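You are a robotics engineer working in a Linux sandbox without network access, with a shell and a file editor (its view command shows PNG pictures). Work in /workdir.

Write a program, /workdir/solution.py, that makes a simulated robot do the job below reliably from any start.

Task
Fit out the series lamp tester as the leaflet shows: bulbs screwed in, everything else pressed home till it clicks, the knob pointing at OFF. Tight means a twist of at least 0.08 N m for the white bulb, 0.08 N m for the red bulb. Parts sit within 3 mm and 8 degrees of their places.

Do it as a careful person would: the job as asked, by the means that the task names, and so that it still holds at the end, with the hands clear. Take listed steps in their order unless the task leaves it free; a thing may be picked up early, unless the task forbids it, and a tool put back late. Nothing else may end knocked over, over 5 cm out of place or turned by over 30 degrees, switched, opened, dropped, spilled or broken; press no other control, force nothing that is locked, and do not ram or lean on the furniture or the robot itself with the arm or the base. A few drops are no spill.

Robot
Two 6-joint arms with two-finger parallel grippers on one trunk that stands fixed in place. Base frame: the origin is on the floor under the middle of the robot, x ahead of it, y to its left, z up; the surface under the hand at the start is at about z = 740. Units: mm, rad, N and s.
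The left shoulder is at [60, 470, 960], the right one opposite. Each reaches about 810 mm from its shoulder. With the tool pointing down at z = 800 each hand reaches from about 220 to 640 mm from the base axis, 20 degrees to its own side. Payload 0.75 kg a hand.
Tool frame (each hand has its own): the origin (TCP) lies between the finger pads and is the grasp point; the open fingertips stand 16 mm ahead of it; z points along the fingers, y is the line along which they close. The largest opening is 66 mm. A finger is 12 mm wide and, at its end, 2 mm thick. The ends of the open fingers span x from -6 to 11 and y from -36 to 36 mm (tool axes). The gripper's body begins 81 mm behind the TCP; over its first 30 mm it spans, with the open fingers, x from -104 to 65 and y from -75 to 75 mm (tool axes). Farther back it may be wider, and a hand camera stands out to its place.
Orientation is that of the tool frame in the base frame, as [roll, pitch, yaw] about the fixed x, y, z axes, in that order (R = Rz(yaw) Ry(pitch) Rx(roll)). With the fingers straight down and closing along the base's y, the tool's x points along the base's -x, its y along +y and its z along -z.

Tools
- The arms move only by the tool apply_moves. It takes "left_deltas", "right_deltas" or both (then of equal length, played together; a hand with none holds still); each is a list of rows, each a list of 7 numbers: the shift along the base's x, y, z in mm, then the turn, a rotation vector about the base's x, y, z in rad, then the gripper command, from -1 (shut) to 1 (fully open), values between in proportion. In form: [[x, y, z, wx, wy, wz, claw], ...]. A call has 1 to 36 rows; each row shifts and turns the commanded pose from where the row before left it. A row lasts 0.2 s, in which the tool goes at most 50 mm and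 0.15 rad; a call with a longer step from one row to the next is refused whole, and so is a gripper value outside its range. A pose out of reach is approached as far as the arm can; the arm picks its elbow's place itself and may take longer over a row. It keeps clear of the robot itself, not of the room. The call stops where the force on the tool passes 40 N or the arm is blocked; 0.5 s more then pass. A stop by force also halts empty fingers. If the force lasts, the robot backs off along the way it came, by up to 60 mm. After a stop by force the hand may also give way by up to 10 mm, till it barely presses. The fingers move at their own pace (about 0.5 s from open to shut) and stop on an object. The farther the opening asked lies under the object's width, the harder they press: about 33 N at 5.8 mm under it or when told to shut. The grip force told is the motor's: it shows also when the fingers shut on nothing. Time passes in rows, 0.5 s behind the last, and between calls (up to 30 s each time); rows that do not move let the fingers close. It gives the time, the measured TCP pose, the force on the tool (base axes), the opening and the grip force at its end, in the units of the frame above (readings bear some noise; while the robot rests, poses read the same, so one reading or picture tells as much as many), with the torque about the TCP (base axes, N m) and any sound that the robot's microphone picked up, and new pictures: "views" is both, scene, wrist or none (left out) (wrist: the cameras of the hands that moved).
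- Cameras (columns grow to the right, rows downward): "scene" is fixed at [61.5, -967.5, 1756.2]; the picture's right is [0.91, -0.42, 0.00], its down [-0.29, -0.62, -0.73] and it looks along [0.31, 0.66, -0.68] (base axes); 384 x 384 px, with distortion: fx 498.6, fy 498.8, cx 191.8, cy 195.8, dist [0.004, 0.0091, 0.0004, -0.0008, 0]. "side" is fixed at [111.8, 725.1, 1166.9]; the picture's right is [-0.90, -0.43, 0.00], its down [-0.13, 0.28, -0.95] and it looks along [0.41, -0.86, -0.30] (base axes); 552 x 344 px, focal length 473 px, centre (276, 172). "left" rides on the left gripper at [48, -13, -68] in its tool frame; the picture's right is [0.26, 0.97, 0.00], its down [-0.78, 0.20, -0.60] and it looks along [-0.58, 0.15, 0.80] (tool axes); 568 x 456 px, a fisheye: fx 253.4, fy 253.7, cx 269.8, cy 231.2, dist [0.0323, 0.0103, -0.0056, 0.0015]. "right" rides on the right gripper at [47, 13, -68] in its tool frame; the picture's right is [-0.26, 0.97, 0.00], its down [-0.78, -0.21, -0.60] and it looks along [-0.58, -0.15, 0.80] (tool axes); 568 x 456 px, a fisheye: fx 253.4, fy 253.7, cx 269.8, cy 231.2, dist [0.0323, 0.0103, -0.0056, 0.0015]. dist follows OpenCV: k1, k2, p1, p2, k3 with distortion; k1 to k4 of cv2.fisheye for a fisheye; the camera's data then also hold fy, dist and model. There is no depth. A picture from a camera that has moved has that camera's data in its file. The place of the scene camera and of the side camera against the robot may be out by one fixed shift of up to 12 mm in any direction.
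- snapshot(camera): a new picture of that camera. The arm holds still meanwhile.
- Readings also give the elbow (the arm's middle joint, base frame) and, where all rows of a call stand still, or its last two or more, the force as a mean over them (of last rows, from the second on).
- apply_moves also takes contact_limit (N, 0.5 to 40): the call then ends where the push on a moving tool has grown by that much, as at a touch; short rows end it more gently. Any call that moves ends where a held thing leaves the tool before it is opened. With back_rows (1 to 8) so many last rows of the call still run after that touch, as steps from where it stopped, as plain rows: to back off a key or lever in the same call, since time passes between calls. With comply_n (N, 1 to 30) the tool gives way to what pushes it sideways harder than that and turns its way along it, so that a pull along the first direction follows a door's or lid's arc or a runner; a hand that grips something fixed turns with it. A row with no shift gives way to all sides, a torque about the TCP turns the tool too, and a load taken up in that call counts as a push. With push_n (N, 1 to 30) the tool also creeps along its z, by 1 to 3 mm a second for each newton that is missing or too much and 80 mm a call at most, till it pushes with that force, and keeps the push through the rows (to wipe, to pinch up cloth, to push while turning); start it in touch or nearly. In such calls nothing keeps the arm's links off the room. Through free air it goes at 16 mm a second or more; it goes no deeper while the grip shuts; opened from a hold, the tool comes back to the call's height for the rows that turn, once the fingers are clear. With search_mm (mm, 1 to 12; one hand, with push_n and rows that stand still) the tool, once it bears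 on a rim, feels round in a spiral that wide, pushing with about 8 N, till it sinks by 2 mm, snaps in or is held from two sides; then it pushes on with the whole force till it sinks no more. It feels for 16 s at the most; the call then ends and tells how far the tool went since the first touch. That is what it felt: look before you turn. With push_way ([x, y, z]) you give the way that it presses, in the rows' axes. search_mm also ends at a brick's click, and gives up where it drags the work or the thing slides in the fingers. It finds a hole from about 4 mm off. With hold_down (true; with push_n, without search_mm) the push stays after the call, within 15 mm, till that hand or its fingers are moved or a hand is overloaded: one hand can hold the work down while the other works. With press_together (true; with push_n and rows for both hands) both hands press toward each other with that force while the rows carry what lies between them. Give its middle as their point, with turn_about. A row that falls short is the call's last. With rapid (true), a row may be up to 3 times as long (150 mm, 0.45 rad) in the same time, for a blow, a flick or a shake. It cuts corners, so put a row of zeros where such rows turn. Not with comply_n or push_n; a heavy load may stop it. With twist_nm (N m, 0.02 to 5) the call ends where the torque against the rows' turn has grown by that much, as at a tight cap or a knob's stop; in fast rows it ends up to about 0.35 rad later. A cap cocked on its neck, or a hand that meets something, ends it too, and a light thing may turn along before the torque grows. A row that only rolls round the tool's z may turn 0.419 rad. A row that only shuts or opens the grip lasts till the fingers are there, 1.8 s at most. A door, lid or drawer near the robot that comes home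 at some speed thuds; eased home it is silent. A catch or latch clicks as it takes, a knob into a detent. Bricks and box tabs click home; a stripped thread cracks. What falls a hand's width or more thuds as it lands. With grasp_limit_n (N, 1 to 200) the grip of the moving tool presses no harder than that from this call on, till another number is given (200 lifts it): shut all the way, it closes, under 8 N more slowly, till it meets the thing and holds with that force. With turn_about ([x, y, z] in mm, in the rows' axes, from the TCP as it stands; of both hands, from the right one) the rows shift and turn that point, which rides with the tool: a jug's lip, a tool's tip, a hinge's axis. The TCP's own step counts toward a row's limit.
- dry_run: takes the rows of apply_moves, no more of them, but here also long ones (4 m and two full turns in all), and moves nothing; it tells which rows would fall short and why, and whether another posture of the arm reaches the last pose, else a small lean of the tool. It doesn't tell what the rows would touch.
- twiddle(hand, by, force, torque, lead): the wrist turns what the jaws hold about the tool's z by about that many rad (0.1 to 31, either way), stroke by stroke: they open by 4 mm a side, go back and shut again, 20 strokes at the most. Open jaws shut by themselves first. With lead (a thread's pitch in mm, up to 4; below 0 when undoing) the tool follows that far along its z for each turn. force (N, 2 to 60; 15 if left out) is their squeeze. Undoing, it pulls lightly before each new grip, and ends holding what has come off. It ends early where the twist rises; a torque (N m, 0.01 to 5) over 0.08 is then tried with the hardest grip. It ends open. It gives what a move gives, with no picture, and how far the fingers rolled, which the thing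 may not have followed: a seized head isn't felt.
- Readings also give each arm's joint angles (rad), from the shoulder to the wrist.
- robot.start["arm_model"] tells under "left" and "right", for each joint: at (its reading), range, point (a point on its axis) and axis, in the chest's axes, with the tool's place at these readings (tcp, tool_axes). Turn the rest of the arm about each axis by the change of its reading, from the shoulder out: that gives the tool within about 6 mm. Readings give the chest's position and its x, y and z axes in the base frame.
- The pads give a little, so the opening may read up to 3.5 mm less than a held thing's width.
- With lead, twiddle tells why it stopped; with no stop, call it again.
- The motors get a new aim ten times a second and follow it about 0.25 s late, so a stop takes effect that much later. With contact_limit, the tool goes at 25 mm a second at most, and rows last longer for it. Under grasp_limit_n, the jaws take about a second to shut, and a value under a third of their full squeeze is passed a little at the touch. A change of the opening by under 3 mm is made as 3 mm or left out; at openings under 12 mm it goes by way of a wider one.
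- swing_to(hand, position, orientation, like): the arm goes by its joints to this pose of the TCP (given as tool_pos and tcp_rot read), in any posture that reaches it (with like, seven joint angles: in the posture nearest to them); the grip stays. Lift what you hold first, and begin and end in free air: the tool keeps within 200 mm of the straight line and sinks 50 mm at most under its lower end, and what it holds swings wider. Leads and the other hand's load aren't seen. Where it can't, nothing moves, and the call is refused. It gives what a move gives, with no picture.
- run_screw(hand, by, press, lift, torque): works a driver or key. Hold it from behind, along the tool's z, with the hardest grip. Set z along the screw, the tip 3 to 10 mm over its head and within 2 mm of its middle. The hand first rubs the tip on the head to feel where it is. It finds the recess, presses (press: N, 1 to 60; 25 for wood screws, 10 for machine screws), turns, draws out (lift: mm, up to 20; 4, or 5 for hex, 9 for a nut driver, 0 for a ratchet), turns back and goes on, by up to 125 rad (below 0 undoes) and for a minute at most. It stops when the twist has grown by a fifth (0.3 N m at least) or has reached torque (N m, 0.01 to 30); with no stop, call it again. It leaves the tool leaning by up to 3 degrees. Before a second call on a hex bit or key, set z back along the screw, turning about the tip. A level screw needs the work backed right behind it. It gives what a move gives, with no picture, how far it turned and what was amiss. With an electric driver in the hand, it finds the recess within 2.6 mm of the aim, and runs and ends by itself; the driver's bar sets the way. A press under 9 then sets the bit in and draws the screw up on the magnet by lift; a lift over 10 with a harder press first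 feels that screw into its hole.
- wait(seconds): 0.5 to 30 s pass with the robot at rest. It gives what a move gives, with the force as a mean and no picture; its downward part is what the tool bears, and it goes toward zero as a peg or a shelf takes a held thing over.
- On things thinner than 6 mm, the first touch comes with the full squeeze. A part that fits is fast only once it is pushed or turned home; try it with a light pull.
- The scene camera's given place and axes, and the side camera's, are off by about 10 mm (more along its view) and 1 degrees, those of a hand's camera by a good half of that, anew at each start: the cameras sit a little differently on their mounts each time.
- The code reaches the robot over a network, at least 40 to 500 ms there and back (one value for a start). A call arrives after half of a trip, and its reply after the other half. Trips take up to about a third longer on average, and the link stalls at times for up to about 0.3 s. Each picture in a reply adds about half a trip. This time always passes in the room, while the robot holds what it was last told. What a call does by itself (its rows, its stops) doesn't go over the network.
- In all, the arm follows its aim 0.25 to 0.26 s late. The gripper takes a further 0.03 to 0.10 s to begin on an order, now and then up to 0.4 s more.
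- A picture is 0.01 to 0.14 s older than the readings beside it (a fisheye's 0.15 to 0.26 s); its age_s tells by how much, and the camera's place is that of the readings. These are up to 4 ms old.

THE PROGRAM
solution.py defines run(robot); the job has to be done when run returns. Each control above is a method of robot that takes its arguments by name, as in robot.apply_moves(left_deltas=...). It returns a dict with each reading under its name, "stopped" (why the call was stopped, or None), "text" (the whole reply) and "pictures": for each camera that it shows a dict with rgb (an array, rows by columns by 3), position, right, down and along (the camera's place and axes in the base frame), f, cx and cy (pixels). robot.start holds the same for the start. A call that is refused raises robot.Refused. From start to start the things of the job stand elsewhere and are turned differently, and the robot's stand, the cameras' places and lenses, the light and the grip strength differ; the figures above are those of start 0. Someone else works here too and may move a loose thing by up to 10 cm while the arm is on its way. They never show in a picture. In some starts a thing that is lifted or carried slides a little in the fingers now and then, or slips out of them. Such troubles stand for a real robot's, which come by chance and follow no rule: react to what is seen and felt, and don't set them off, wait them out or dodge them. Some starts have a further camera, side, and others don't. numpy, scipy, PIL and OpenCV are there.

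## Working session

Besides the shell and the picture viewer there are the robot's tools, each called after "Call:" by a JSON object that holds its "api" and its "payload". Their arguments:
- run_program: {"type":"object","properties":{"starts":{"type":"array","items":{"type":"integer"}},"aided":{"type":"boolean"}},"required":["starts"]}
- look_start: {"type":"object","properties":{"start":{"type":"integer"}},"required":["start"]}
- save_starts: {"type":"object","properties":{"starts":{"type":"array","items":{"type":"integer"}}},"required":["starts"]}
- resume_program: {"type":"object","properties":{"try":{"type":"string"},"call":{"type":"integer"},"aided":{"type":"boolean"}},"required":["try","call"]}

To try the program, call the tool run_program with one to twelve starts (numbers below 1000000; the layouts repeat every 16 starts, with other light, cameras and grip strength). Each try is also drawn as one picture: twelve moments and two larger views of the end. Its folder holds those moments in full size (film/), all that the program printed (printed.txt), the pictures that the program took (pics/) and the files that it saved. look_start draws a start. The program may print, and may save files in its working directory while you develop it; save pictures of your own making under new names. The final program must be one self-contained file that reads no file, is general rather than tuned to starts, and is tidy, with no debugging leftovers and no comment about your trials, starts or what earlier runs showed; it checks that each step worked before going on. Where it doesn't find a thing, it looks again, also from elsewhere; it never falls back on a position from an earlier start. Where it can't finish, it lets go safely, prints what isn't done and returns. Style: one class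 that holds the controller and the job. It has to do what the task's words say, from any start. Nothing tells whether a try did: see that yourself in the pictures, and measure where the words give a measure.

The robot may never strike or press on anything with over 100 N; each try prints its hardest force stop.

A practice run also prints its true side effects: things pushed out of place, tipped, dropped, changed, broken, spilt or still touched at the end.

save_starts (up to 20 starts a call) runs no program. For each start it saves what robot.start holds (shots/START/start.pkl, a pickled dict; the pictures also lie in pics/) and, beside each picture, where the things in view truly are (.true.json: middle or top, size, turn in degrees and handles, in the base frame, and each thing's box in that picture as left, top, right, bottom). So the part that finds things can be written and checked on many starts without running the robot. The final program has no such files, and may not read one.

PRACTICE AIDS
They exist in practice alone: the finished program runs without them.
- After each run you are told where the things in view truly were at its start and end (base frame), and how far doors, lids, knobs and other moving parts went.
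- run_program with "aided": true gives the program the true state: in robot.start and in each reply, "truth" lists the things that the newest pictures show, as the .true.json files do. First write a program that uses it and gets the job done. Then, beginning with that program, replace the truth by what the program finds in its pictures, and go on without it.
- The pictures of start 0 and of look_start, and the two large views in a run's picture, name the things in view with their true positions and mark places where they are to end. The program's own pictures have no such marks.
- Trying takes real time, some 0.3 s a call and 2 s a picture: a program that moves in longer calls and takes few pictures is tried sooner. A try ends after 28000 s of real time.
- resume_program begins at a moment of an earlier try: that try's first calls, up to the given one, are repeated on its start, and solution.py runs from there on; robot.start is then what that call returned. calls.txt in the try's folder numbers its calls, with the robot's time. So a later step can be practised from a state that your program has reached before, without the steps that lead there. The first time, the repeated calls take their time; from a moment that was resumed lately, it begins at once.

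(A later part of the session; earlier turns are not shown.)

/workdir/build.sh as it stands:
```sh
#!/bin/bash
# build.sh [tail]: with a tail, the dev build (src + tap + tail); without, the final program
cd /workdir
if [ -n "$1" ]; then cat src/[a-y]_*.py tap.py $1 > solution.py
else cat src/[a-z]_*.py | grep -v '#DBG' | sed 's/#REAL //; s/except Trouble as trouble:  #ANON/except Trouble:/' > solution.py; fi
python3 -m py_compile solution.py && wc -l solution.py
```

```bash
cd /workdir; cat src/m_job.py
```

```text
# ---------------------------------------------------------------- the controller and the job

TABLE_HEIGHT = 740.0
STIFFNESS = np.array([67.0, 236.0, 242.0, 90.0, 94.0, 40.0])
PLATFORM = Solid([Box(115, 0, TABLE_HEIGHT, 835, 200, 1400, BLACK)])
MOST_TURN = 0.135
EFFORT = np.array([1.0, 1.0, 1.0, 0.5, 0.5, 0.4])


class Trouble(Exception):
    """A step did not work out."""


def pointing(azimuth, lean, roll=0.0):
    """The tool's axes when it leans from straight down toward an azimuth; with no roll its camera hangs below."""
    return rot_z(azimuth) @ rot_y(np.pi - lean) @ rot_z(roll)


class Job:
    def __init__(self, robot):
        self.robot, self.now = robot, robot.start
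        self.left, self.right = self.arms = [Arm(name, robot.start) for name in ("left", "right")]
        self.fixtures, self.landmarks = [(tester(), np.eye(4)), (job_board(), np.eye(4))], 2
        self.bench, self.kinds = Solid([piece for solid, _ in self.fixtures for piece in solid.pieces]), kinds()
        self.fixed = self.space = Space()
        self.heaps = Heaps(np.zeros_like(Heaps.X))
        self.grips = {name: Grips(kind) for name, kind in self.kinds.items()}
        self.parts, self.active, self.sounds, self.surveys = [], None, "", 0

    # ------------------------------------------------------------ moving

    def reading(self, arm):
        return arm.chain.inverse(read_pose(self.now, arm.name))

    def posture(self, arm):
        return arm.true_posture(self.reading(arm))

    def tool(self, arm):
        return arm.tool(self.posture(arm))

    def gap(self, arm):
        return self.now[arm.name + "_finger_gap"]

    def send(self, arm, aims, still=0, **options):
        """Take the arm's aim through these poses of the base frame; tells why the call stopped, if it did."""
        steps = []
        for T in aims:
            step = difference(T, arm.aim)
            n = int(max(np.linalg.norm(step[:3]) / 48, np.linalg.norm(step[3:]) / 0.145)) + 1
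            steps += [step / n] * n
            arm.aim = T
        rows = [[*map(float, step), arm.opening / 33 - 1] for step in steps + [np.zeros(6)] * still]
        for k in range(0, len(rows), 36):
            try:
                self.now = self.robot.apply_moves(**{arm.name + "_deltas": rows[k:k + 36]}, **options)
            except self.robot.Refused as refusal:
                arm.aim = read_pose(self.now, arm.name)
                raise Trouble(f"a move was refused ({refusal})") from refusal
            self.sounds += str(self.now.get("heard", ""))
            if self.now["stopped"]:
                arm.aim, arm.way = read_pose(self.now, arm.name), np.zeros(6)
                break
        if arm.load and self.gap(arm) < arm.width / 2:
            part, arm.load = arm.load, None
            x, y = apply(self.tool(arm), arm.hold[:3, 3])[:2]
            part.put(at(x, y, floor_height(x, y) - part.kind.foot))
            raise Trouble("it slipped out of the fingers")
        return self.now["stopped"]

    def brace(self, arm):
        """Reckon the aim from where the arm has come to rest in free air."""
        q = self.reading(arm)
        arm.aim = arm.chain.forward(q + arm.chain.lag(q, arm.way))
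        return q

    def follow(self, arm, postures, **options):
        """Go through true postures in free air, leading each joint by what its friction and sag hold it back."""
        if arm.margin(postures[-1]) < -0.12:
            raise Trouble("out of reach")
        last, aims = self.brace(arm), []
        for q in arm.read_posture(np.array(postures)):
            moving = np.abs(q - last) > 0.0012
            arm.way, last = np.where(moving, np.sign(q - last), arm.way), np.where(moving, q, last)
            aims.append(arm.chain.forward(last + arm.chain.lag(last, arm.way)))
        return self.send(arm, aims, **options)

    def bear(self, arm, tools, point, forces, extra=None, **options):
        """Go through poses of the tool, with the soft joints aimed so far on that a point of it presses straight down."""
        aims = []
        for k, (tool, force) in enumerate(zip(tools, forces)):
            q = arm.posture(tool)
            levers = (apply(tool, point) - apply(arm.tool(q + 1e-4 * np.eye(6)), point))[:, 2] * 10
            arm.way = np.array([0, np.sign(force), 0, 0, 0, 0])
            q = arm.read_posture(q) + (0 if extra is None else extra[k])
            aims.append(arm.chain.forward(q + arm.chain.lag(q, arm.way) + force * levers / STIFFNESS))
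        return self.send(arm, aims, **options)

    def route(self, arm, goal):
        """Postures from here to the goal, raised at the shoulder as far as it takes to stay clear; None where that doesn't help."""
        start, points, best = self.posture(arm), self.outline(arm), (-10, None)
        for lift in (0.0, 0.06, 0.12, 0.2, 0.3, 0.45, 0.6):
            up = np.array([0, -lift, 0, 0, 0, 0])
            corners = [start, start + up, goal + up, goal] if lift else [start, goal]
            path = np.concatenate([self.stride(arm, a, b) for a, b in zip(corners, corners[1:])])
            fine = np.linspace(np.r_[[start], path[:-1]], path, 4, axis=1).reshape(-1, 6)
            clear = self.clearance(arm.tool(fine), points)
            away = np.minimum(*(np.abs(fine - end) @ EFFORT for end in (start, goal)))
            spare = (clear - np.minimum(min(clear[0], clear[-1]) - 2 + 60 * away, 20)).min()
            if spare >= 0:
                return path
            best = max(best, (spare, path), key=lambda entry: entry[0])
        return best[1]

    @staticmethod
    def stride(arm, a, b):
        T = arm.chain.forward(np.linspace(a, b, 9))
        steps = np.array([difference(B, A) for A, B in zip(T, T[1:])])
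        n = 8 * max(np.linalg.norm(steps[:, :3], axis=1).max() / 38, np.linalg.norm(steps[:, 3:], axis=1).max() / 0.13)
        return np.linspace(a, b, int(max(n, np.abs(b - a).max() / 0.2)) + 2)[1:]

    def outline(self, arm):
        """Points on the hand and on what it holds."""
        load = apply(arm.hold, arm.load.kind.skin[::3]) if arm.load else np.zeros((0, 3))
        return np.r_[finger_points(self.gap(arm) if arm.load else arm.opening)[::2], arm.body, load]

    def clearance(self, tools, points):
        return np.minimum(self.space.clearance(tools, points), [0.8, 0.2] @ self.heaps.clearance(tools, points[::2]))

    def refresh(self, *without):
        """Bring the map of what is in the way up to date."""
        self.space = Space(self.fixed.grid)
        for part in self.parts:
            if part not in without:
                part.patches = part.patches or Space.patches(*part.thing)
                self.space.add(part.patches)

    def slide(self, arm, goal, step=15.0, **options):
        """Take the tool along a straight line."""
        start = self.tool(arm)
        change = difference(goal, start)
        n = int(max(np.linalg.norm(change[:3]) / step, np.linalg.norm(change[3:]) / 0.1)) + 1
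        return self.follow(arm, [arm.posture(nudged(start, change * (k + 1) / n)) for k in range(n)], **options)

    def miss(self, arm, goal, point):
        """How far a point of the tool is from where the goal has it, and the angle between the two poses."""
        tool = self.tool(arm)
        return apply(tool, point) - apply(goal, point), np.linalg.norm(difference(tool, goal)[3:])

    def settle(self, arm, goal, point, within, tries=4):
        """Correct the tool until a point of it is within so many mm (across, and in height) of where the goal has it."""
        for _ in range(tries):
            off, angle = self.miss(arm, goal, point)
            if np.hypot(*off[:2]) < within[0] and abs(off[2]) < within[1] and angle < 0.025:
                return True
            self.slide(arm, goal, still=2)
        return False

    def travel(self, arm, goal):
        if self.active is not arm and self.active is not None:
            self.park(self.active)
        self.active = arm
        path = self.route(arm, goal)
        if path is None:
            raise Trouble("there is no free way")
        if self.follow(arm, path, still=3):
            raise Trouble("the arm was stopped on its way: " + self.now["stopped"])

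    def park(self, arm):
        self.active = arm
        self.travel(arm, np.array([0.0, -0.35, 1.55, 0.0, 1.5, 0.0]))
        self.active = None

    def open_to(self, arm, opening):
        arm.opening = float(np.clip(opening, 0, 66))
        self.send(arm, [], still=2)

    def squeeze(self, arm, force=200):
        arm.opening = 0.0
        self.send(arm, [], still=2 if force > 40 else 6, grasp_limit_n=force)

    # ------------------------------------------------------------ looking

    def picture(self, arm):
        """A new picture of the resting hand's camera, and the joint readings that go with it."""
        picture = self.robot.snapshot(camera=arm.name)["pictures"][arm.name]
        return picture["rgb"], arm.chain.inverse(camera_pose(picture) @ inv(arm.given_mount))

    def scenery(self, without=None):
        return self.fixtures + [part.thing for part in self.parts if part is not without]

    def snap(self, arm):
        """Take a picture, place its camera by the bench and learn from that."""
        rgb, reading = self.picture(arm)
        camera, doubt = arm.expect(reading)
        view = View(rgb, arm.lens, camera, arm.fingers(self.gap(arm)), arm.gain)
        if arm.load:
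            arm.load.put(camera @ inv(arm.mount) @ arm.hold)
        spread = np.sqrt(np.diag(doubt))
        information, view.found = locate_camera(view, self.scenery(), self.landmarks, 1.0 + spread[:3].max(), 0.003 + spread[3:].max())
        if view.found > 0.15:
            arm.learn(reading, view.camera, information)
            arm.gain = white_balance(view, self.scenery(), arm.casts)
        view.camera = arm.camera(reading, arm.state)[0]
        return view

    def sight_tester(self, arm):
        """A picture from right over the tester, in which it has to be where it is thought to be."""
        view = self.snap(arm)
        if view.found < 0.15:
            raise Trouble("the tester is not where it was")
        return view

    def allow_for_sliding(self):
        """The tester may have slid on its board, which is then no landmark any more."""
        self.landmarks = 1
        for arm in self.arms:
            arm.loosen()

    def viewpoints(self, arm, target, distance):
        """Postures from which the camera sees the target beside the fingers, and the camera's directions from it."""
        azimuth, lean, roll = combinations(around(12), np.radians([8, 22, 36, 50, 64]), around(12))
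        R = pointing(azimuth, lean, roll)
        ways = -R @ unit([-0.33, 0.1 * arm.side, 1.0])
        T = pose(R, target + distance * ways - R @ arm.mount[:3, 3])
        q = arm.posture(T)
        ok = np.flatnonzero((arm.margin(q) > 0.1) & (ways[:, 2] > 0.45))
        ok = ok[self.clearance(T[ok], self.outline(arm)) > 20]
        sight = target + ways[ok, None] * np.arange(40, distance, 8.0)[:, None]
        ok, sight = ok[self.space.distance(sight).min(1) > 6], sight[self.space.distance(sight).min(1) > 6]
        hidden = np.clip(-self.heaps.clearance(pose(p=sight.reshape(-1, 3)), np.zeros((1, 3)))[0].reshape(sight.shape[:2]).min(1) / 20, 0, 1)
        return q[ok], ways[ok], hidden

    def look(self, arm, target, distance, others=(), apart=0.7, telling=()):
        """A picture of the target, as far `apart` from the `others` and as near a `telling` way as is handy; None where it is out of sight."""
        arm.opening = 66.0
        q, ways, hidden = self.viewpoints(arm, target, distance)
        cost = 0.12 * np.abs(q - self.posture(arm)) @ EFFORT + 0.3 * (1 - ways[:, 2]) + hidden
        for view in others:
            cost += np.maximum(apart - np.arccos(np.clip(ways @ unit(view.eye - target), -1, 1)), 0)
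        if telling:
            cost -= 1.5 * (ways @ np.transpose(telling)).max(1)
        for goal in q[np.argsort(cost)[:24:3]]:
            if self.route(arm, goal) is not None:
                self.travel(arm, goal)
                return self.snap(arm)
        return None

    def look_round(self, arm, target, distance, count, apart=0.7):
        views = []
        for _ in range(count):
            views += filter(None, [self.look(arm, np.array(target, float), distance, views, apart)])
        return views
```

```bash
cd /workdir; cat src/n_know.py; cat src/o_take.py
```

```text
    # ------------------------------------------------------------ getting to know the place

    def find_mount(self, arm):
        """Place the hand's camera by the fingers that it sees."""
        for lean, height in ((65, 390), (80, 430), (50, 390)):
            self.travel(arm, arm.chain.inverse(pose(pointing(0, np.radians(lean)), [540, 400 * arm.side, TABLE_HEIGHT + height])))
            shots = []
            for opening in (12, 36, 66):
                self.open_to(arm, opening)
                shots.append((self.picture(arm)[0], self.gap(arm)))
            mount, found = locate_mount(arm.lens, arm.mount, shots)
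            if found > 0.3:
                arm.mount, arm.masks = mount, {}
                return
        raise Trouble("the fingers were not made out")

    def find_bench(self, arm):
        """Find the tester from above and tie the arm to it."""
        for x, y in ((440, 80), (440, -20), (400, 220), (480, 120)):
            reach = pose(pointing(-0.5 * arm.side, 0.35, -0.5 * arm.side), [x, y * arm.side, TABLE_HEIGHT + 270])
            self.travel(arm, arm.chain.inverse(reach))
            rgb, reading = self.picture(arm)
            view = View(rgb, arm.lens, arm.chain.forward(reading) @ arm.mount, arm.fingers(self.gap(arm)), arm.gain)
            match, where = plan_view(view, self.bench, TABLE_HEIGHT)
            if match > 0.2:
                view.camera = inv(where) @ view.camera
                locate_camera(view, self.scenery(), self.landmarks, 15, 0.05)
                arm.gain = white_balance(view, self.scenery(), [])
                information, found = locate_camera(view, self.scenery(), self.landmarks, 5, 0.02)
                if found > 0.25:
                    arm.anchor(inv(where))
                    arm.learn(reading, view.camera, information)
                    return
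        raise Trouble("the tester was not found")

    def calibrate(self, arm):
        """Look at the tester with the wrist turned in many ways."""
        seen = [self.posture(arm)]
        for k in range(6):
            q = self.viewpoints(arm, np.array([-20, 40 * arm.side, PLATE]), (250, 210)[k % 2])[0]
            if len(q):
                novelty = np.linalg.norm((q[:, None] - np.array(seen)) * [3, 2, 2, 1, 1.5, 0.5], axis=-1).min(1)
                seen.append(q[(np.minimum(novelty, 1.0 + 0.2 * k) - 0.15 * np.abs(q - seen[-1]) @ EFFORT).argmax()])
                self.travel(arm, seen[-1])
                self.snap(arm)

    def get_ready(self):
        """Tie both arms to the bench."""
        self.park(self.right)
        for arm in self.arms:
            self.space, self.heaps = Space(), Heaps(np.zeros_like(Heaps.X))
            self.find_mount(arm)
            self.find_bench(arm)
            if arm is self.left:
                self.fixed.add(Space.patches(self.bench, np.eye(4)) + Space.patches(PLATFORM, arm.frames(arm.state)[0]))
            self.space, self.heaps = self.fixed, Heaps.unseen()
            self.calibrate(arm)
            if arm is self.left:
                self.park(arm)

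    # ------------------------------------------------------------ finding the parts

    def nearer_arms(self, point):
        return sorted(self.arms, key=lambda arm: np.linalg.norm(apply(arm.frames(arm.state)[0], arm.chain.shoulder) - point))

    def clues(self, view, without=None):
        clues = Clues(view, self.bench)
        for part in self.parts:
            if part is not without:
                clues.explain(part)
        return clues

    def missing(self):
        known = [part.kind for part in self.parts]
        return [kind for kind in self.kinds.values() for _ in kind.sockets[known.count(kind):]]

    def take_in(self, clues, area):
        """Add the missing parts that the views surely show; gives the doubtful sightings."""
        parts, doubtful = find_parts(clues, self.missing(), area, self.scenery(), self.fixed)
        self.parts += parts
        return doubtful

    def follow_up(self, doubtful):
        """Look closely at the likeliest doubtful sightings of parts that are still missing."""
        mirages = []
        for part in doubtful:
            if len(mirages) < 4 and part.kind in self.missing() and not any(part.overlaps(other) for other in self.parts + mirages):
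                self.parts.append(part)
                if not self.inspect(part):
                    mirages.append(part)
        self.refresh()

    def survey(self):
        """Look over the whole table, each time from other places, for the loose parts and for what else is in the way."""
        views, stray = [], 45 * min(self.surveys, 1) * rot_z(2.4 * self.surveys) @ EX
        for arm in sorted(self.arms, key=lambda arm: arm is not self.active):
            for x, y, count in ((-20, 60, 1 + (self.surveys > 0)), (-185, 100, 2), (-130, 320, 2), (90, 300, 2)):
                views += self.look_round(arm, stray + (x, y * arm.side, 20), 290, count)
        self.surveys += 1
        self.parts = [part for part in self.parts if part.socket is not None or part.inspected and self.shown(part, views)]
        clues = [self.clues(view) for view in views]
        doubtful = self.take_in(clues, ((-300, 260), (-520, 520)))
        self.heaps = Heaps.carved(clues)
        if self.missing():
            self.follow_up(doubtful)
            self.heaps = Heaps.carved([self.clues(view) for view in views])
        self.refresh()

    def shown(self, part, views, least=0.1):
        return resemblance(views, part.kind, part.pose[None], self.scenery(part))[0] > least

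    def search(self, place):
        """Look about a place for the parts that are missing."""
        self.refresh()
        views = self.look_round(self.nearer_arms(place)[0], place, 290, 3)
        self.follow_up(self.take_in([self.clues(view) for view in views], [(middle - 150, middle + 150) for middle in place[:2]]))

    def inspect(self, part):
        """Look at a loose part from close by, and put right its pose and its kind; tells whether there is a part."""
        self.refresh()
        arm, others, least = self.nearer_arms(part.middle)[0], self.scenery(part), 0.1 / np.sqrt(self.surveys)
        rivals = [kind for kind in self.kinds.values() if kind.paint == part.kind.paint and self.open_sockets(kind)]
        views, clues, guesses, telling, last, found = [], [], [part.pose], [], np.inf, None
        for count in range(1, 6):
            view = self.look(arm, part.middle, 170, views, 1.0, telling) or self.look(arm, part.middle, 240, views, 1.0, telling)
            if view is None:
                break
            views.append(view)
            clues.append(self.clues(view, part))
            sightings = [(kind, *size_up(clues, kind, part.middle, others, self.fixed, guesses, 16)) for kind in rivals]
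            kind, T, sure = max(sightings, key=score_of)
            if T is not None:
                T = true_twin(views, kind, T, others)
                ends, guesses, telling = apply(T, np.outer((kind.foot, kind.top), EZ)), [part.pose, T], telling_ways(views, kind, T, others)
                log(self, "inspected", [(k.name, round(float(s), 2)) for k, _, s in sightings], "?" * len(telling), wrong(self, kind, T))  #DBG
                steady = sure > (least if count > 3 else 0.2) and np.abs(ends - last).max() < 2.5
                if sure > 0.38 or steady and shows_prongs(views, kind, T, others):
                    found = kind, T
                    if not telling:
                        break
                last = ends
            if count > 3 and sure < least:
                break
        if found is None:
            self.parts.remove(part)
            return False
        part.kind, part.inspected = found[0], True
        part.put(aimed(views, part.kind, true_twin(views, *found, others)))
        return True

    def open_sockets(self, kind):
        return [socket for socket in kind.sockets if not any(part.socket is socket for part in self.parts)]

    def choose(self, kind, socket):
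        """The handiest loose part for a socket, freshly seen."""
        for _ in range(6):
            loose = [part for part in self.parts if part.kind is kind and part.socket is None]
            if not loose:
                self.survey()
                continue
            standing = [part for part in loose if np.linalg.norm(part.middle - socket[:3, 3]) < 20]
            part = (standing + loose)[0] if standing or len(loose) == 1 else min(loose, key=lambda part: self.plan(part, socket).cost)
            if not self.inspect(part):
                self.search(part.middle)
            elif part.kind is kind:
                return part
        raise Trouble("it was not found")

    # ------------------------------------------------------------ taking and leaving

    def spare_spots(self, part):
        """Places on the bare table in front of the board with room for a part."""
        others = np.array([other.middle for other in self.parts if other is not part] + [1e3 * EZ])
        for side in (-220, -75, 75, 220):
            x, y = combinations(np.arange(-230, -160, 10), side + np.arange(-70, 71, 10))
            spots = np.c_[x, y, 0 * x]
            room = np.minimum(np.linalg.norm(spots[:, None] - others, axis=-1).min(1) - 25, self.heaps.clearance(pose(p=spots), np.zeros((1, 3)))[0])
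            best = (np.minimum(room, 90) - 0.25 * np.hypot(x + 190, (y - side) / 2)).argmax()
            if room[best] > part.kind.size + 10:
                yield spots[best]

    def spare_sites(self, part):
        """Poses in which a part could rest at those places."""
        kind = part.kind
        sites = [pose(rot_z(around(1 if len(kind.spins) > 2 and T[2, 2] > 0.9 else 12)), spot) @ T
                 for spot in self.spare_spots(part) for T in kind.stands]
        return np.concatenate(sites + [np.zeros((0, 4, 4))])

    def start_costs(self, part, askew):
        """By skew, arm and grip: the hardship of taking a part where it lies, and the like turn of it that goes with that."""
        grips = self.grips[part.kind.name]
        found = [site_costs(self.arms, part.kind, grips, part.pose[None], ROOM_TO_TAKE, self.space, self.heaps, slack=1.5, skew=skew)
                 for skew in grips.skews[:None if askew else 1]]
        costs, turns = (np.concatenate(values) for values in zip(*found))
        return costs + grips.skew_costs[:len(costs), None, None], turns

    def plan(self, part, socket, aside=False):
        """The next move of a part toward its socket."""
        kind, grips = part.kind, self.grips[part.kind.name]
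        self.refresh(part)
        (goal,), _ = site_costs(self.arms, kind, grips, shifted(socket, kind.sink / 4 * EZ)[None], ROOM_TO_LEAVE, self.space, self.heaps, slack=0.5)
        for askew in (False, True):
            starts, turns = self.start_costs(part, askew)
            sites = self.spare_sites(part)[:None if askew else 0]
            spare, _ = site_costs(self.arms, kind, grips, sites, ROOM_TO_TAKE, self.space, self.heaps, 3)
            a, g, costs = first_move(starts.min(0), spare, goal, grips.drawbacks, aside)
            if costs.min() < 2.3:
                break
        k = starts[:, a, g].argmin()
        return Plan(costs.min(), self.arms[a], g, kind.spins[turns[k, a, g]] @ grips.poses[g], grips.skews[k],
                    [[*sites, socket][i] for i in np.argsort(costs[:-1])[:6] if costs[i] < costs[-1]])

    def blocker(self, part):
        """The loose part, if there is one, without which another would be far easier to take."""
        def ease(*without):
            self.refresh(part, *without)
            return (self.start_costs(part, True)[0] + self.grips[part.kind.name].drawbacks).min()

        near = [other for other in self.parts if other is not part and other.socket is None and self.open_sockets(other.kind)
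                and np.linalg.norm(other.middle - part.middle) < 110]
        costs = [ease() - 1.5] + [ease(other) for other in near]
        return [None, *near][np.argmin(costs)]

    def grasp(self, part, plan):
        """Close the hand on the part."""
        arm, grip, width = plan.arm, plan.held @ plan.skew, self.grips[part.kind.name].widths[plan.grip]
        tool = part.pose @ grip
        up = way_up(tool)
        arm.opening = min(width + ROOM_TO_TAKE, 66)
        self.refresh()
        self.travel(arm, arm.posture(shifted(tool, 45 * up)))
        view = self.snap(arm)
        T, found = fine_pose([view], part.kind.solid, part.pose, self.scenery(part), prior=weights(0.7, 0.02))
        like = resemblance([view], part.kind, T[None], self.scenery(part))[0]
        log(self, "before the grip", difference(T, part.pose), found, like, view.found)  #DBG
        if found < 0.08 or like < -0.5 * (found > 0.4):
            raise Trouble("it is no longer where it was")
        self.refresh(part)
        tool = T @ grip
        self.slide(arm, shifted(tool, 20 * up), still=2)
        self.settle(arm, shifted(tool, 20 * up), TIP, (1.5, 4), 2)
        self.slide(arm, tool, 7, still=2)
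        self.settle(arm, tool, TIP, (1.5, 1.5))
        log(self, "at the grip", *self.miss(arm, tool, TIP))  #DBG
        if np.linalg.norm(self.miss(arm, tool, TIP)[0]) > 6:
            raise Trouble("the fingers did not get round it")
        self.squeeze(arm)
        log(self, "gap", self.gap(arm), width)  #DBG
        if not -6 < self.gap(arm) - width < 3:
            self.open_to(arm, max(width, self.gap(arm)) + ROOM_TO_TAKE)
            raise Trouble("the fingers did not close on it")
        arm.load, arm.hold, arm.width, arm.origin = part, inv(self.tool(arm)) @ tool @ inv(plan.held), width, T
        arm.rival_holds = [inv(self.tool(arm)) @ T] * bool(self.gap(arm) > width + 0.5)

    def pick(self, part, plan):
        self.grasp(part, plan)
        self.back_off(plan.arm, still=3)
        self.check_load(plan.arm, self.snap(plan.arm), 2.5)

    def check_load(self, arm, view, doubt=1.0):
        """See how the part lies in the hand; if it seems to have slid, its former hold stays in mind."""
        part, tool = arm.load, view.camera @ inv(arm.mount)
        part.put(held_pose(view, part.kind, tool, [arm.hold] + arm.rival_holds[:2], self.scenery(part), doubt))
        log(self, "in hand", difference(inv(tool) @ part.pose, arm.hold), view.found, wrong(self, part.kind, part.pose))  #DBG
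        if np.abs(difference(part.pose, tool @ arm.hold) * [1, 1, 1, 30, 30, 30]).max() > 3:
            arm.rival_holds.append(arm.hold)
        arm.hold = inv(tool) @ part.pose

    def target_for(self, arm, site, height=0.0):
        """How awkward it is to bring the part, as it is held, to so high over a site, and the site in the handiest of its like turns."""
        spins = arm.load.kind.spins
        cost = hardship(arm, shifted(site, height * EZ) @ spins @ inv(arm.hold), arm.width, ROOM_TO_LEAVE, self.space, self.heaps, slack=2.0)
        return cost.min(), site @ spins[cost.argmin()]

    def carrying(self, arm, site, height):
        """The tool's pose that has the held part so high over a site."""
        return shifted(site, height * EZ) @ inv(arm.hold)

    def offset(self, arm, site):
        """Where the held part's foot is, from its place at a site."""
        foot = arm.load.kind.foot * EZ
        return apply(self.tool(arm) @ arm.hold, foot) - apply(site, foot)

    def let_go(self, arm):
        """Open the hand and lift it off."""
        tool, part, arm.load = self.tool(arm), arm.load, None
        part.put(tool @ arm.hold)
        for room in (24, 16, 11, ROOM_TO_LEAVE):
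            if self.space.clearance(tool[None], *hand_points(arm, arm.width, room))[0] > 1.5:
                break
        self.open_to(arm, arm.width + room)
        self.back_off(arm)
        self.refresh()

    def back_off(self, arm, **options):
        tool = self.tool(arm)
        self.slide(arm, shifted(tool, 45 * way_up(tool)), 12, **options)

    def ease(self, arm, point):
        """Stop pressing, and stay."""
        forces = np.r_[self.now[arm.name + "_contact_force"][2] - 10:0:-6, 0]
        self.bear(arm, [self.tool(arm)] * len(forces), point, forces, still=1)

    def set_down(self, arm, site):
        """Put the held part down gently."""
        self.travel(arm, arm.posture(self.carrying(arm, site, 30)))
        self.check_load(arm, self.snap(arm))
        point = arm.hold[:3, 3]
        if not self.slide(arm, self.carrying(arm, site, 8), 6, still=2):
            self.brace(arm)
            self.bear(arm, [self.carrying(arm, site, height) for height in (5, 2, 0, -2)], point, [0.1] * 4, still=2)
        log(self, "set down", site[:3, 3], self.offset(arm, site))  #DBG
        self.ease(arm, point)
        self.let_go(arm)

    def put_aside(self, arm):
        """Set the held part down wherever that is handiest, and as low as the grip allows; it may tip over from there."""
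        part = arm.load
        self.refresh(part)
        R = pointing(*combinations(around(12), np.radians(np.arange(0, 65, 8)), (0, np.pi))) @ arm.hold[:3, :3]
        heights = np.concatenate([lift - (R[:, 2] @ part.kind.skin.T).min(1) for lift in (0, 4)])
        sites = np.concatenate([pose(np.r_[R, R], spot + heights[:, None] * EZ) for spot in self.spare_spots(part)] + [arm.origin[None]])
        cost = hardship(arm, sites @ inv(arm.hold), arm.width, ROOM_TO_LEAVE, self.space, self.heaps, 2, 1.0) + 0.15 * sites[:, 2, 3]
        cost[-1] = 100
        self.set_down(arm, sites[cost.argmin()])

    def lower(self, arm):
        """Set the held part down on whatever is right under it."""
        tools = shifted(self.tool(arm), np.outer(np.arange(0, -400, -2), EZ))
        self.slide(arm, tools[(self.space.clearance(tools, self.outline(arm)) > 2).argmin()], still=2)
        self.let_go(arm)

    def move(self, part, plan, socket):
        """Carry a part one stage on its way; tells whether it now stands in its socket."""
        arm = plan.arm
        log(self, "plan", part.kind.name, plan.cost, arm.name, (part.pose @ plan.held @ plan.skew)[:3, 2], "skew" * int(plan.skew[1, 1] < 0.99), [site is socket for site in plan.sites[:2]])  #DBG
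        if not np.isfinite(plan.cost):
            raise Trouble("there is no way to take it")
        try:
            self.pick(part, plan)
            for site in plan.sites:
                cost, target = self.target_for(arm, site, (site is socket) * part.kind.sink / 2)
                if np.isfinite(cost):
                    (self.insert if site is socket else self.set_down)(arm, target)
                    return site is socket
            log(self, "TROUBLE: put down anyhow")  #DBG
            self.put_aside(arm)
            return False
        except Trouble:
            self.grips[part.kind.name].shun(plan.grip)
            raise

    def bring(self, part, socket):
        """Move a part toward its socket, or what hems it in out of the way; tells whether it now stands in its socket."""
        plan = self.plan(part, socket)
        other = self.blocker(part) if plan.cost > 3.5 else None
        if other is None:
            return self.move(part, plan, socket)
        if self.inspect(other):
            self.move(other, self.plan(other, self.open_sockets(other.kind)[0], aside=True), None)
        return False
```

```bash
cd /workdir; cat src/p_fit.py src/z_run.py; cat full.py
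```

```text
    # ------------------------------------------------------------ fitting

    def wiggle(self, arm, tool, point, reach, force=1, turns=8):
        """Lead a point that bears on something round a spiral, mostly by the wrist."""
        q, nimble = arm.posture(tool), np.array([0.1, 0, 0, 1, 1, 0])[:, None]
        slopes = (apply(arm.tool(q + 1e-4 * np.eye(6)), point) - apply(tool, point))[:, :2] * 1e4
        sideways = unit(slopes[0])
        t = np.linspace(0, 1, int(4.25 * turns) + 1)[1:, None]
        spiral = 1.6 * np.sin(2 * turns * np.pi * t) * sideways + np.cos(2 * turns * np.pi * t) * sideways[::-1] * [1, -1]
        spiral *= reach * (0.4 + 0.6 * t) * (t < 0.95)
        swing = spiral @ np.linalg.solve(slopes.T @ (nimble * slopes) + 30 * np.eye(2), (nimble * slopes).T)
        return self.bear(arm, [tool] * len(t), point, [force] * len(t), swing, still=2)

    def feel_in(self, arm, site):
        """Feel the held part into the mouth of its socket; tells whether it went in."""
        kind = arm.load.kind
        self.slide(arm, self.carrying(arm, site, kind.sink + 6), still=3)
        self.check_load(arm, self.sight_tester(arm))
        foot = apply(arm.hold, kind.foot * EZ)
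        self.settle(arm, self.carrying(arm, site, kind.sink + 4), foot, (1.5, 3), 2)
        self.brace(arm)
        way_in = [self.carrying(arm, site, kind.sink - depth) for depth in (-1, 1, 3)]
        self.bear(arm, way_in, foot, [0.1, 0.1, 1], still=2)
        log(self, "touch", self.offset(arm, site))  #DBG
        for reach in (4, 5, 6, None):
            off = self.offset(arm, site)
            if off[2] < kind.sink - 2.5 and np.hypot(*off[:2]) < 4:
                return True
            if reach:
                self.wiggle(arm, way_in[-1], foot, reach)
                log(self, "wiggled", self.offset(arm, site))  #DBG
        self.ease(arm, foot)
        return False

    def insert(self, arm, site):
        """Put the held part into its socket, as far as the grip can push it, and let go."""
        kind, self.sounds = arm.load.kind, ""
        self.travel(arm, arm.posture(self.carrying(arm, site, kind.sink + 25)))
        self.check_load(arm, self.sight_tester(arm))
        if not any(self.feel_in(arm, site) for _ in range(2)):
            self.allow_for_sliding()
            raise Trouble("it didn't find its socket")
        tool = shifted(self.carrying(arm, site, 0), self.offset(arm, site) * [1, 1, 0])
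        self.push(arm, tool, apply(arm.hold, kind.foot * EZ), (7,) if kind.thread else (7, 11, 15))
        off = self.offset(arm, site)
        log(self, "eased", off)  #DBG
        if "snap" not in self.sounds and (np.hypot(*off[:2]) > 5 or off[2] < -2.8):
            raise Trouble("it went past its socket")
        self.let_go(arm)

    def push(self, arm, tool, point, forces):
        """Press straight down, harder and harder, until it clicks; gives the height at which the point ended."""
        force = 0
        for wanted in forces:
            if "snap" in self.sounds:
                break
            felt = self.now[arm.name + "_contact_force"][2] if force else 4
            last, force = force, min(force + max(wanted - felt, 1), wanted + 4)
            stopped = self.bear(arm, [tool] * 2, point, [(last + force) / 2, force], still=3)
            log(self, "push", wanted, force, *self.miss(arm, tool, point))  #DBG
            if not stopped and wanted > 20 and "snap" not in self.sounds:
                stopped = self.wiggle(arm, tool, point, 0.3 * wanted - 3.5, force, 2)
                log(self, "rocked", *self.miss(arm, tool, point))  #DBG
            off = self.miss(arm, tool, point)[0]
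            if stopped or np.hypot(*off[:2]) > 8 or off[2] < -3.5:
                break
        height = self.miss(arm, tool, point)[0][2]
        self.ease(arm, point)
        return height

    def press_home(self, part, socket):
        """Press on a part that stands in its socket with the shut fingertips; gives how far it still stood out."""
        kind, R = part.kind, pointing(*combinations(around(24), np.radians([0, 10, 20, 30, 38, 46, 54]), around(8)))
        ends = np.concatenate([finger_corners(0, side)[0] for side in (-1, 1)])
        low = np.exp(-2 * (R[:, 2] @ (ends - TIP).T))
        tips = low @ ends / low.sum(1, keepdims=True)
        tools = pose(R, apply(socket, kind.top * EZ) - np.einsum("nij,nj->ni", R, tips))
        self.refresh(part)
        costs = np.array([hardship(arm, tools, 0, 0, self.space, self.heaps, 2) + 0.2 * (arm is not self.active) for arm in self.arms])
        a, k = np.unravel_index((costs + 0.6 * R[:, 2, 2]).argmin(), costs.shape)
        if not np.isfinite(costs[a, k]):
            raise Trouble("it can't be pressed")
        arm, tool, tip = self.arms[a], tools[k], tips[k]
        proud = np.clip(part.middle[2] - socket[2, 3], 3, kind.sink)
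        log(self, "press with", arm.name, R[k, :, 2], costs[a, k], proud)  #DBG
        self.refresh()
        arm.opening = 0.0
        self.travel(arm, arm.posture(shifted(tool, (proud + 19) * EZ)))
        T, _ = fine_pose([self.sight_tester(arm)], kind.solid, shifted(socket, proud * EZ), self.scenery(part), (8, 5, 3), weights(1.5, 0.06))
        lean = np.clip(T[:3, 2] * (kind.top - kind.foot), -4, 4) * [1, 1, 0]
        self.slide(arm, shifted(tool, (proud + 7) * EZ), still=2)
        self.settle(arm, shifted(tool, (proud + 7) * EZ), tip, (1.2, 3), 3)
        self.brace(arm)
        self.bear(arm, [shifted(tool, height * EZ) for height in np.linspace(proud + 4, 1, 3)], tip, [0.1, 0.1, 1], still=1)
        log(self, "tip on", *self.miss(arm, tool, tip), "lean", lean)  #DBG
        height = self.push(arm, shifted(tool, -lean), tip, (10, 14, 18, 22, 26, 30, 33))
        self.back_off(arm)
        return height

    def stroke_for(self, part):
        """The arm, and the poses of its tool along the longest handy clockwise stroke round a bulb."""
        lean, roll, azimuth = combinations(np.radians(np.arange(0, 75, 6)), (0, np.pi), -around(60))
        R = pointing(azimuth, lean, roll)
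        tools, best = pose(R, part.middle - R @ PADS), (-np.inf,)
        self.refresh(part)
        for arm in self.arms:
            costs = np.maximum(*(hardship(arm, shifted(tools, z * EZ), 45, 14, self.space, self.heaps, 2) for z in (0, -part.kind.thread)))
            costs, q = costs.reshape(-1, 60), arm.posture(tools).reshape(-1, 60, 6)
            costs[np.abs(q - np.roll(q, -1, 1)).max(-1) > 0.4] = np.inf
            for n in range(4, 32):
                runs = (np.arange(60)[:, None] + np.arange(n)) % 60
                worth = np.log(n) - 2.5 * costs[:, runs].max(-1)
                row, first = np.unravel_index(worth.argmax(), worth.shape)
                best = max(best, (worth.max(), arm, tools[60 * row + runs[first]]), key=lambda entry: entry[0])
        if not np.isfinite(best[0]):
            raise Trouble("it can't be turned")
        self.refresh()
        return best[1:]

    def stroke(self, arm, tools, force, **options):
        """Hold the globe lightly, turn it, let go and swing back; tells whether the twist stopped the hand."""
        self.settle(arm, tools[0], PADS, (1.5, 2), 2)
        self.squeeze(arm, force)
        if not 38 < self.gap(arm) < 48:
            self.open_to(arm, 59)
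            raise Trouble("the fingers did not close on it")
        stopped = self.follow(arm, arm.posture(tools[1:]), still=1, **options)
        log(self, "turned", *self.miss(arm, tools[-1], PADS))  #DBG
        self.open_to(arm, 59)
        self.allow_for_sliding()
        done = np.linalg.norm(tools[:, :3, :3] - self.tool(arm)[:3, :3], axis=(1, 2)).argmin()
        self.follow(arm, arm.posture(tools[done::-1]), still=3)
        return bool(stopped)

    def screw_in(self, part, socket):
        """Turn a bulb that stands in its holder until it is down and the twist has risen."""
        kind, heights = part.kind, []
        part.put(shifted(socket, min(part.middle[2] - socket[2, 3], 0) * EZ))
        arm, tools = self.stroke_for(part)
        tools, per_turn = shifted(tools, -part.middle), 60 / (len(tools) - 1)
        log(self, "strokes", arm.name, len(tools), tools[0, :3, 2])  #DBG
        arm.opening = 59.0
        self.travel(arm, arm.posture(shifted(tools[0], part.middle + 40 * EZ)))
        self.sight_tester(arm)
        self.slide(arm, shifted(tools[0], part.middle), still=3)
        stopped = False
        for count in range(int(5 * per_turn) + 3):
            view = self.sight_tester(arm)
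            T, found = fine_pose([view], kind.solid, part.pose, self.scenery(part), prior=weights(np.array([1, 1, 3]), 0.02))
            part.put(shifted(socket, (T[2, 3] - socket[2, 3]) * EZ))
            heights.append(T[2, 3] - socket[2, 3] + kind.thread)
            log(self, "bulb at", T[:3, 3] - socket[:3, 3], found, view.found, wrong(self, kind, T))  #DBG
            still = count >= per_turn and heights[-1 - int(per_turn)] - heights[-1] < 0.8
            if found < 0.12 or still and heights[-1] > 2.5:
                raise Trouble("it doesn't go down its thread")
            if heights[-1] < 2.5 and (stopped or still):
                self.stroke(arm, shifted(tools[:7], part.middle), 12)
                self.back_off(arm)
                return
            stopped = self.stroke(arm, shifted(tools, part.middle - (heights[-1] > 4) * EZ), 10, twist_nm=0.18)
        raise Trouble("it doesn't get tight")

    def sits(self, part, place, across, height, lean):
        """Whether a part's foot is within so many mm of a place, it leans by less than an angle and, if keyed, isn't turned."""
        kind, T = part.kind, inv(place) @ part.pose
        foot = apply(T, kind.foot * EZ) - kind.foot * EZ
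        keyed = kind.turnable or (T @ kind.spins)[:, 0, 0].max() > np.cos(MOST_TURN)
        return keyed and np.hypot(*foot[:2]) < across and foot[2] < height and angle_between(T[:3, 2], EZ) < lean

    def fasten(self, part, socket):
        """Screw in or press home a part that stands in its socket."""
        if part.kind.thread:
            return self.screw_in(part, socket)
        for _ in range(2):
            if "snap" in self.sounds:
                return
            height = self.press_home(part, socket)
            if height < -3.5:
                break
        if "snap" not in self.sounds and abs(height) > 1.5:
            raise Trouble("it doesn't click home")

    def check_seat(self, part, home):
        """See that a part sits at home; gives the angle by which a knob is turned from there."""
        kind, views = part.kind, []
        for _ in range(4):
            part.put(home)
            self.refresh()
            views += filter(None, [self.look(self.active, part.middle, 170, views, 1.0)])
            if len(views) > 1:
                others = self.scenery(part)
                T, found = fine_pose(views, kind.solid, true_twin(views, kind, home, others), others)
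                part.put(aimed(views, kind, T))
                log(self, "confirm", difference(part.pose, home) * [1, 1, 1, 57, 57, 57], found, resemblance(views, kind, T[None], others)[0], wrong(self, kind, part.pose))  #DBG
                if found > 0.12 and self.shown(part, views, -0.1) and self.sits(part, home, 3, 3, 0.2):
                    angle = kind.turnable * np.arctan2(part.pose[1, 0], part.pose[0, 0])
                    part.put(home @ pose(rot_z(angle)))
                    return angle
        raise Trouble("it doesn't sit in its place")

    def turn(self, part, angle):
        """Turn the knob on its shaft."""
        target = part.pose @ pose(rot_z(angle))
        plan = self.plan(part, target)
        if not any(site is target for site in plan.sites):
            raise Trouble("it can't be turned")
        self.grasp(part, plan)
        with suppress(Trouble):
            self.slide(plan.arm, self.carrying(plan.arm, target, 0), still=3)
        if plan.arm.load:
            self.let_go(plan.arm)

    def confirm(self, part, socket):
        """Count a part as fitted once it is seen in its place. The knob, which lags behind the fingers, is turned till it points at OFF."""
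        for limit in np.linspace(0.07, 0.12, 10):
            angle = self.check_seat(part, shifted(socket, -part.kind.thread * EZ))
            if abs(angle) < limit:
                part.socket = socket
                return
            self.turn(part, np.clip(-1.4 * angle, -0.8, 0.8))
        raise Trouble("it doesn't point at OFF")

    # ------------------------------------------------------------ the job

    def recover(self):
        """After a trouble: get the hand clear and empty."""
        arm = self.active
        for put_down in (self.put_aside, self.put_aside, self.lower, self.let_go) if arm else ():
            try:
                if self.clearance(self.tool(arm)[None], self.outline(arm))[0] < 15 and put_down != self.let_go:
                    self.back_off(arm)
                if arm.load:
                    put_down(arm)
                return
            except Trouble as trouble:  #ANON
                log(self, "while recovering:", trouble)  #DBG
                continue

    def fit(self, kind, socket):
        """Fill one socket."""
        troubles = []
        for _ in range(16):
            try:
                part, self.sounds = self.choose(kind, socket), ""
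                if self.sits(part, socket, 4.5, kind.sink - 1.5, 0.3) or self.bring(part, socket):
                    self.fasten(part, socket)
                    return self.confirm(part, socket)
            except Trouble as trouble:
                log(self, "TROUBLE", trouble)  #DBG
                troubles.append(trouble)
                if len(troubles) == 8:
                    break
                self.recover()
        raise Trouble(f"the {kind.name} could not be fitted: " + ", ".join(dict.fromkeys(map(str, troubles))))

    def look_over(self):
        """Tell whether all that was fitted is still there; what isn't counts as loose again."""
        self.refresh()
        views = self.look_round(self.active, (0, 0, PLATE), 290, 3)
        gone = [part for part in self.parts if not self.shown(part, views, -0.25)]
        log(self, "looked over", np.array([resemblance(views, p.kind, p.pose[None], self.scenery(p))[0] for p in self.parts]))  #DBG
        for part in gone:
            part.socket = None
        return not gone

    def fit_out(self):
        """Fit the parts in the leaflet's order."""
        if not self.surveys:  #DBG
            self.get_ready()  #DBG
            self.survey()  #DBG
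        #REAL self.get_ready()
        #REAL self.survey()
        for _ in range(3):
            for kind in self.kinds.values():
                for socket in self.open_sockets(kind):
                    checkpoint(self)  #DBG
                    print("==", kind.name, socket[:2, 3], MB())  #DBG
                    self.fit(kind, socket)
            if self.look_over():
                return

    def work(self):
        """Do the job, leave the hands empty and clear, and tell what isn't done."""
        try:
            self.fit_out()
        except Trouble as trouble:
            print(f"Stopped: {trouble}.")
        finally:
            self.recover()
            with suppress(Trouble):
                self.park(self.active or self.left)
            undone = [kind.name for kind in self.kinds.values() for _ in self.open_sockets(kind)]
            print("Not done: " + ", ".join(undone) if undone else "The tester is fitted out.")


def run(robot):
    Job(robot).work()
def run(robot):
    with open('log.txt','w',buffering=1) as f:
        out,sys.stdout=sys.stdout,f
        job=Job(Tap(robot)); guarded(job); sys.stdout=out
    print(*[l[:110] for l in open('log.txt') if any(w in l for w in ('TROUBLE','Not done','Error','DONE','INCOMPL'))][-6:],sep='')
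```

```bash
cd /workdir; ./build.sh full.py; cat lg.sh
```

```text
2460 solution.py
#!/bin/bash
# lg.sh run from to [exclude]: log lines between call numbers
awk -v a=$2 -v b=$3 '/^#/{n=substr($1,2)+0} n>=a&&n<=b' runs/$1/log.txt | grep -vE "${4:-^checkpoint}" | sed -E 's/np.float64//g; s/ +/ /g; s/\[ /[/g; s/ \]/]/g; s/capacitor/cap/g; s/ t[0-9]+ / /; s/stopped in row.*/STOP/' | cut -c1-${5:-170}
```

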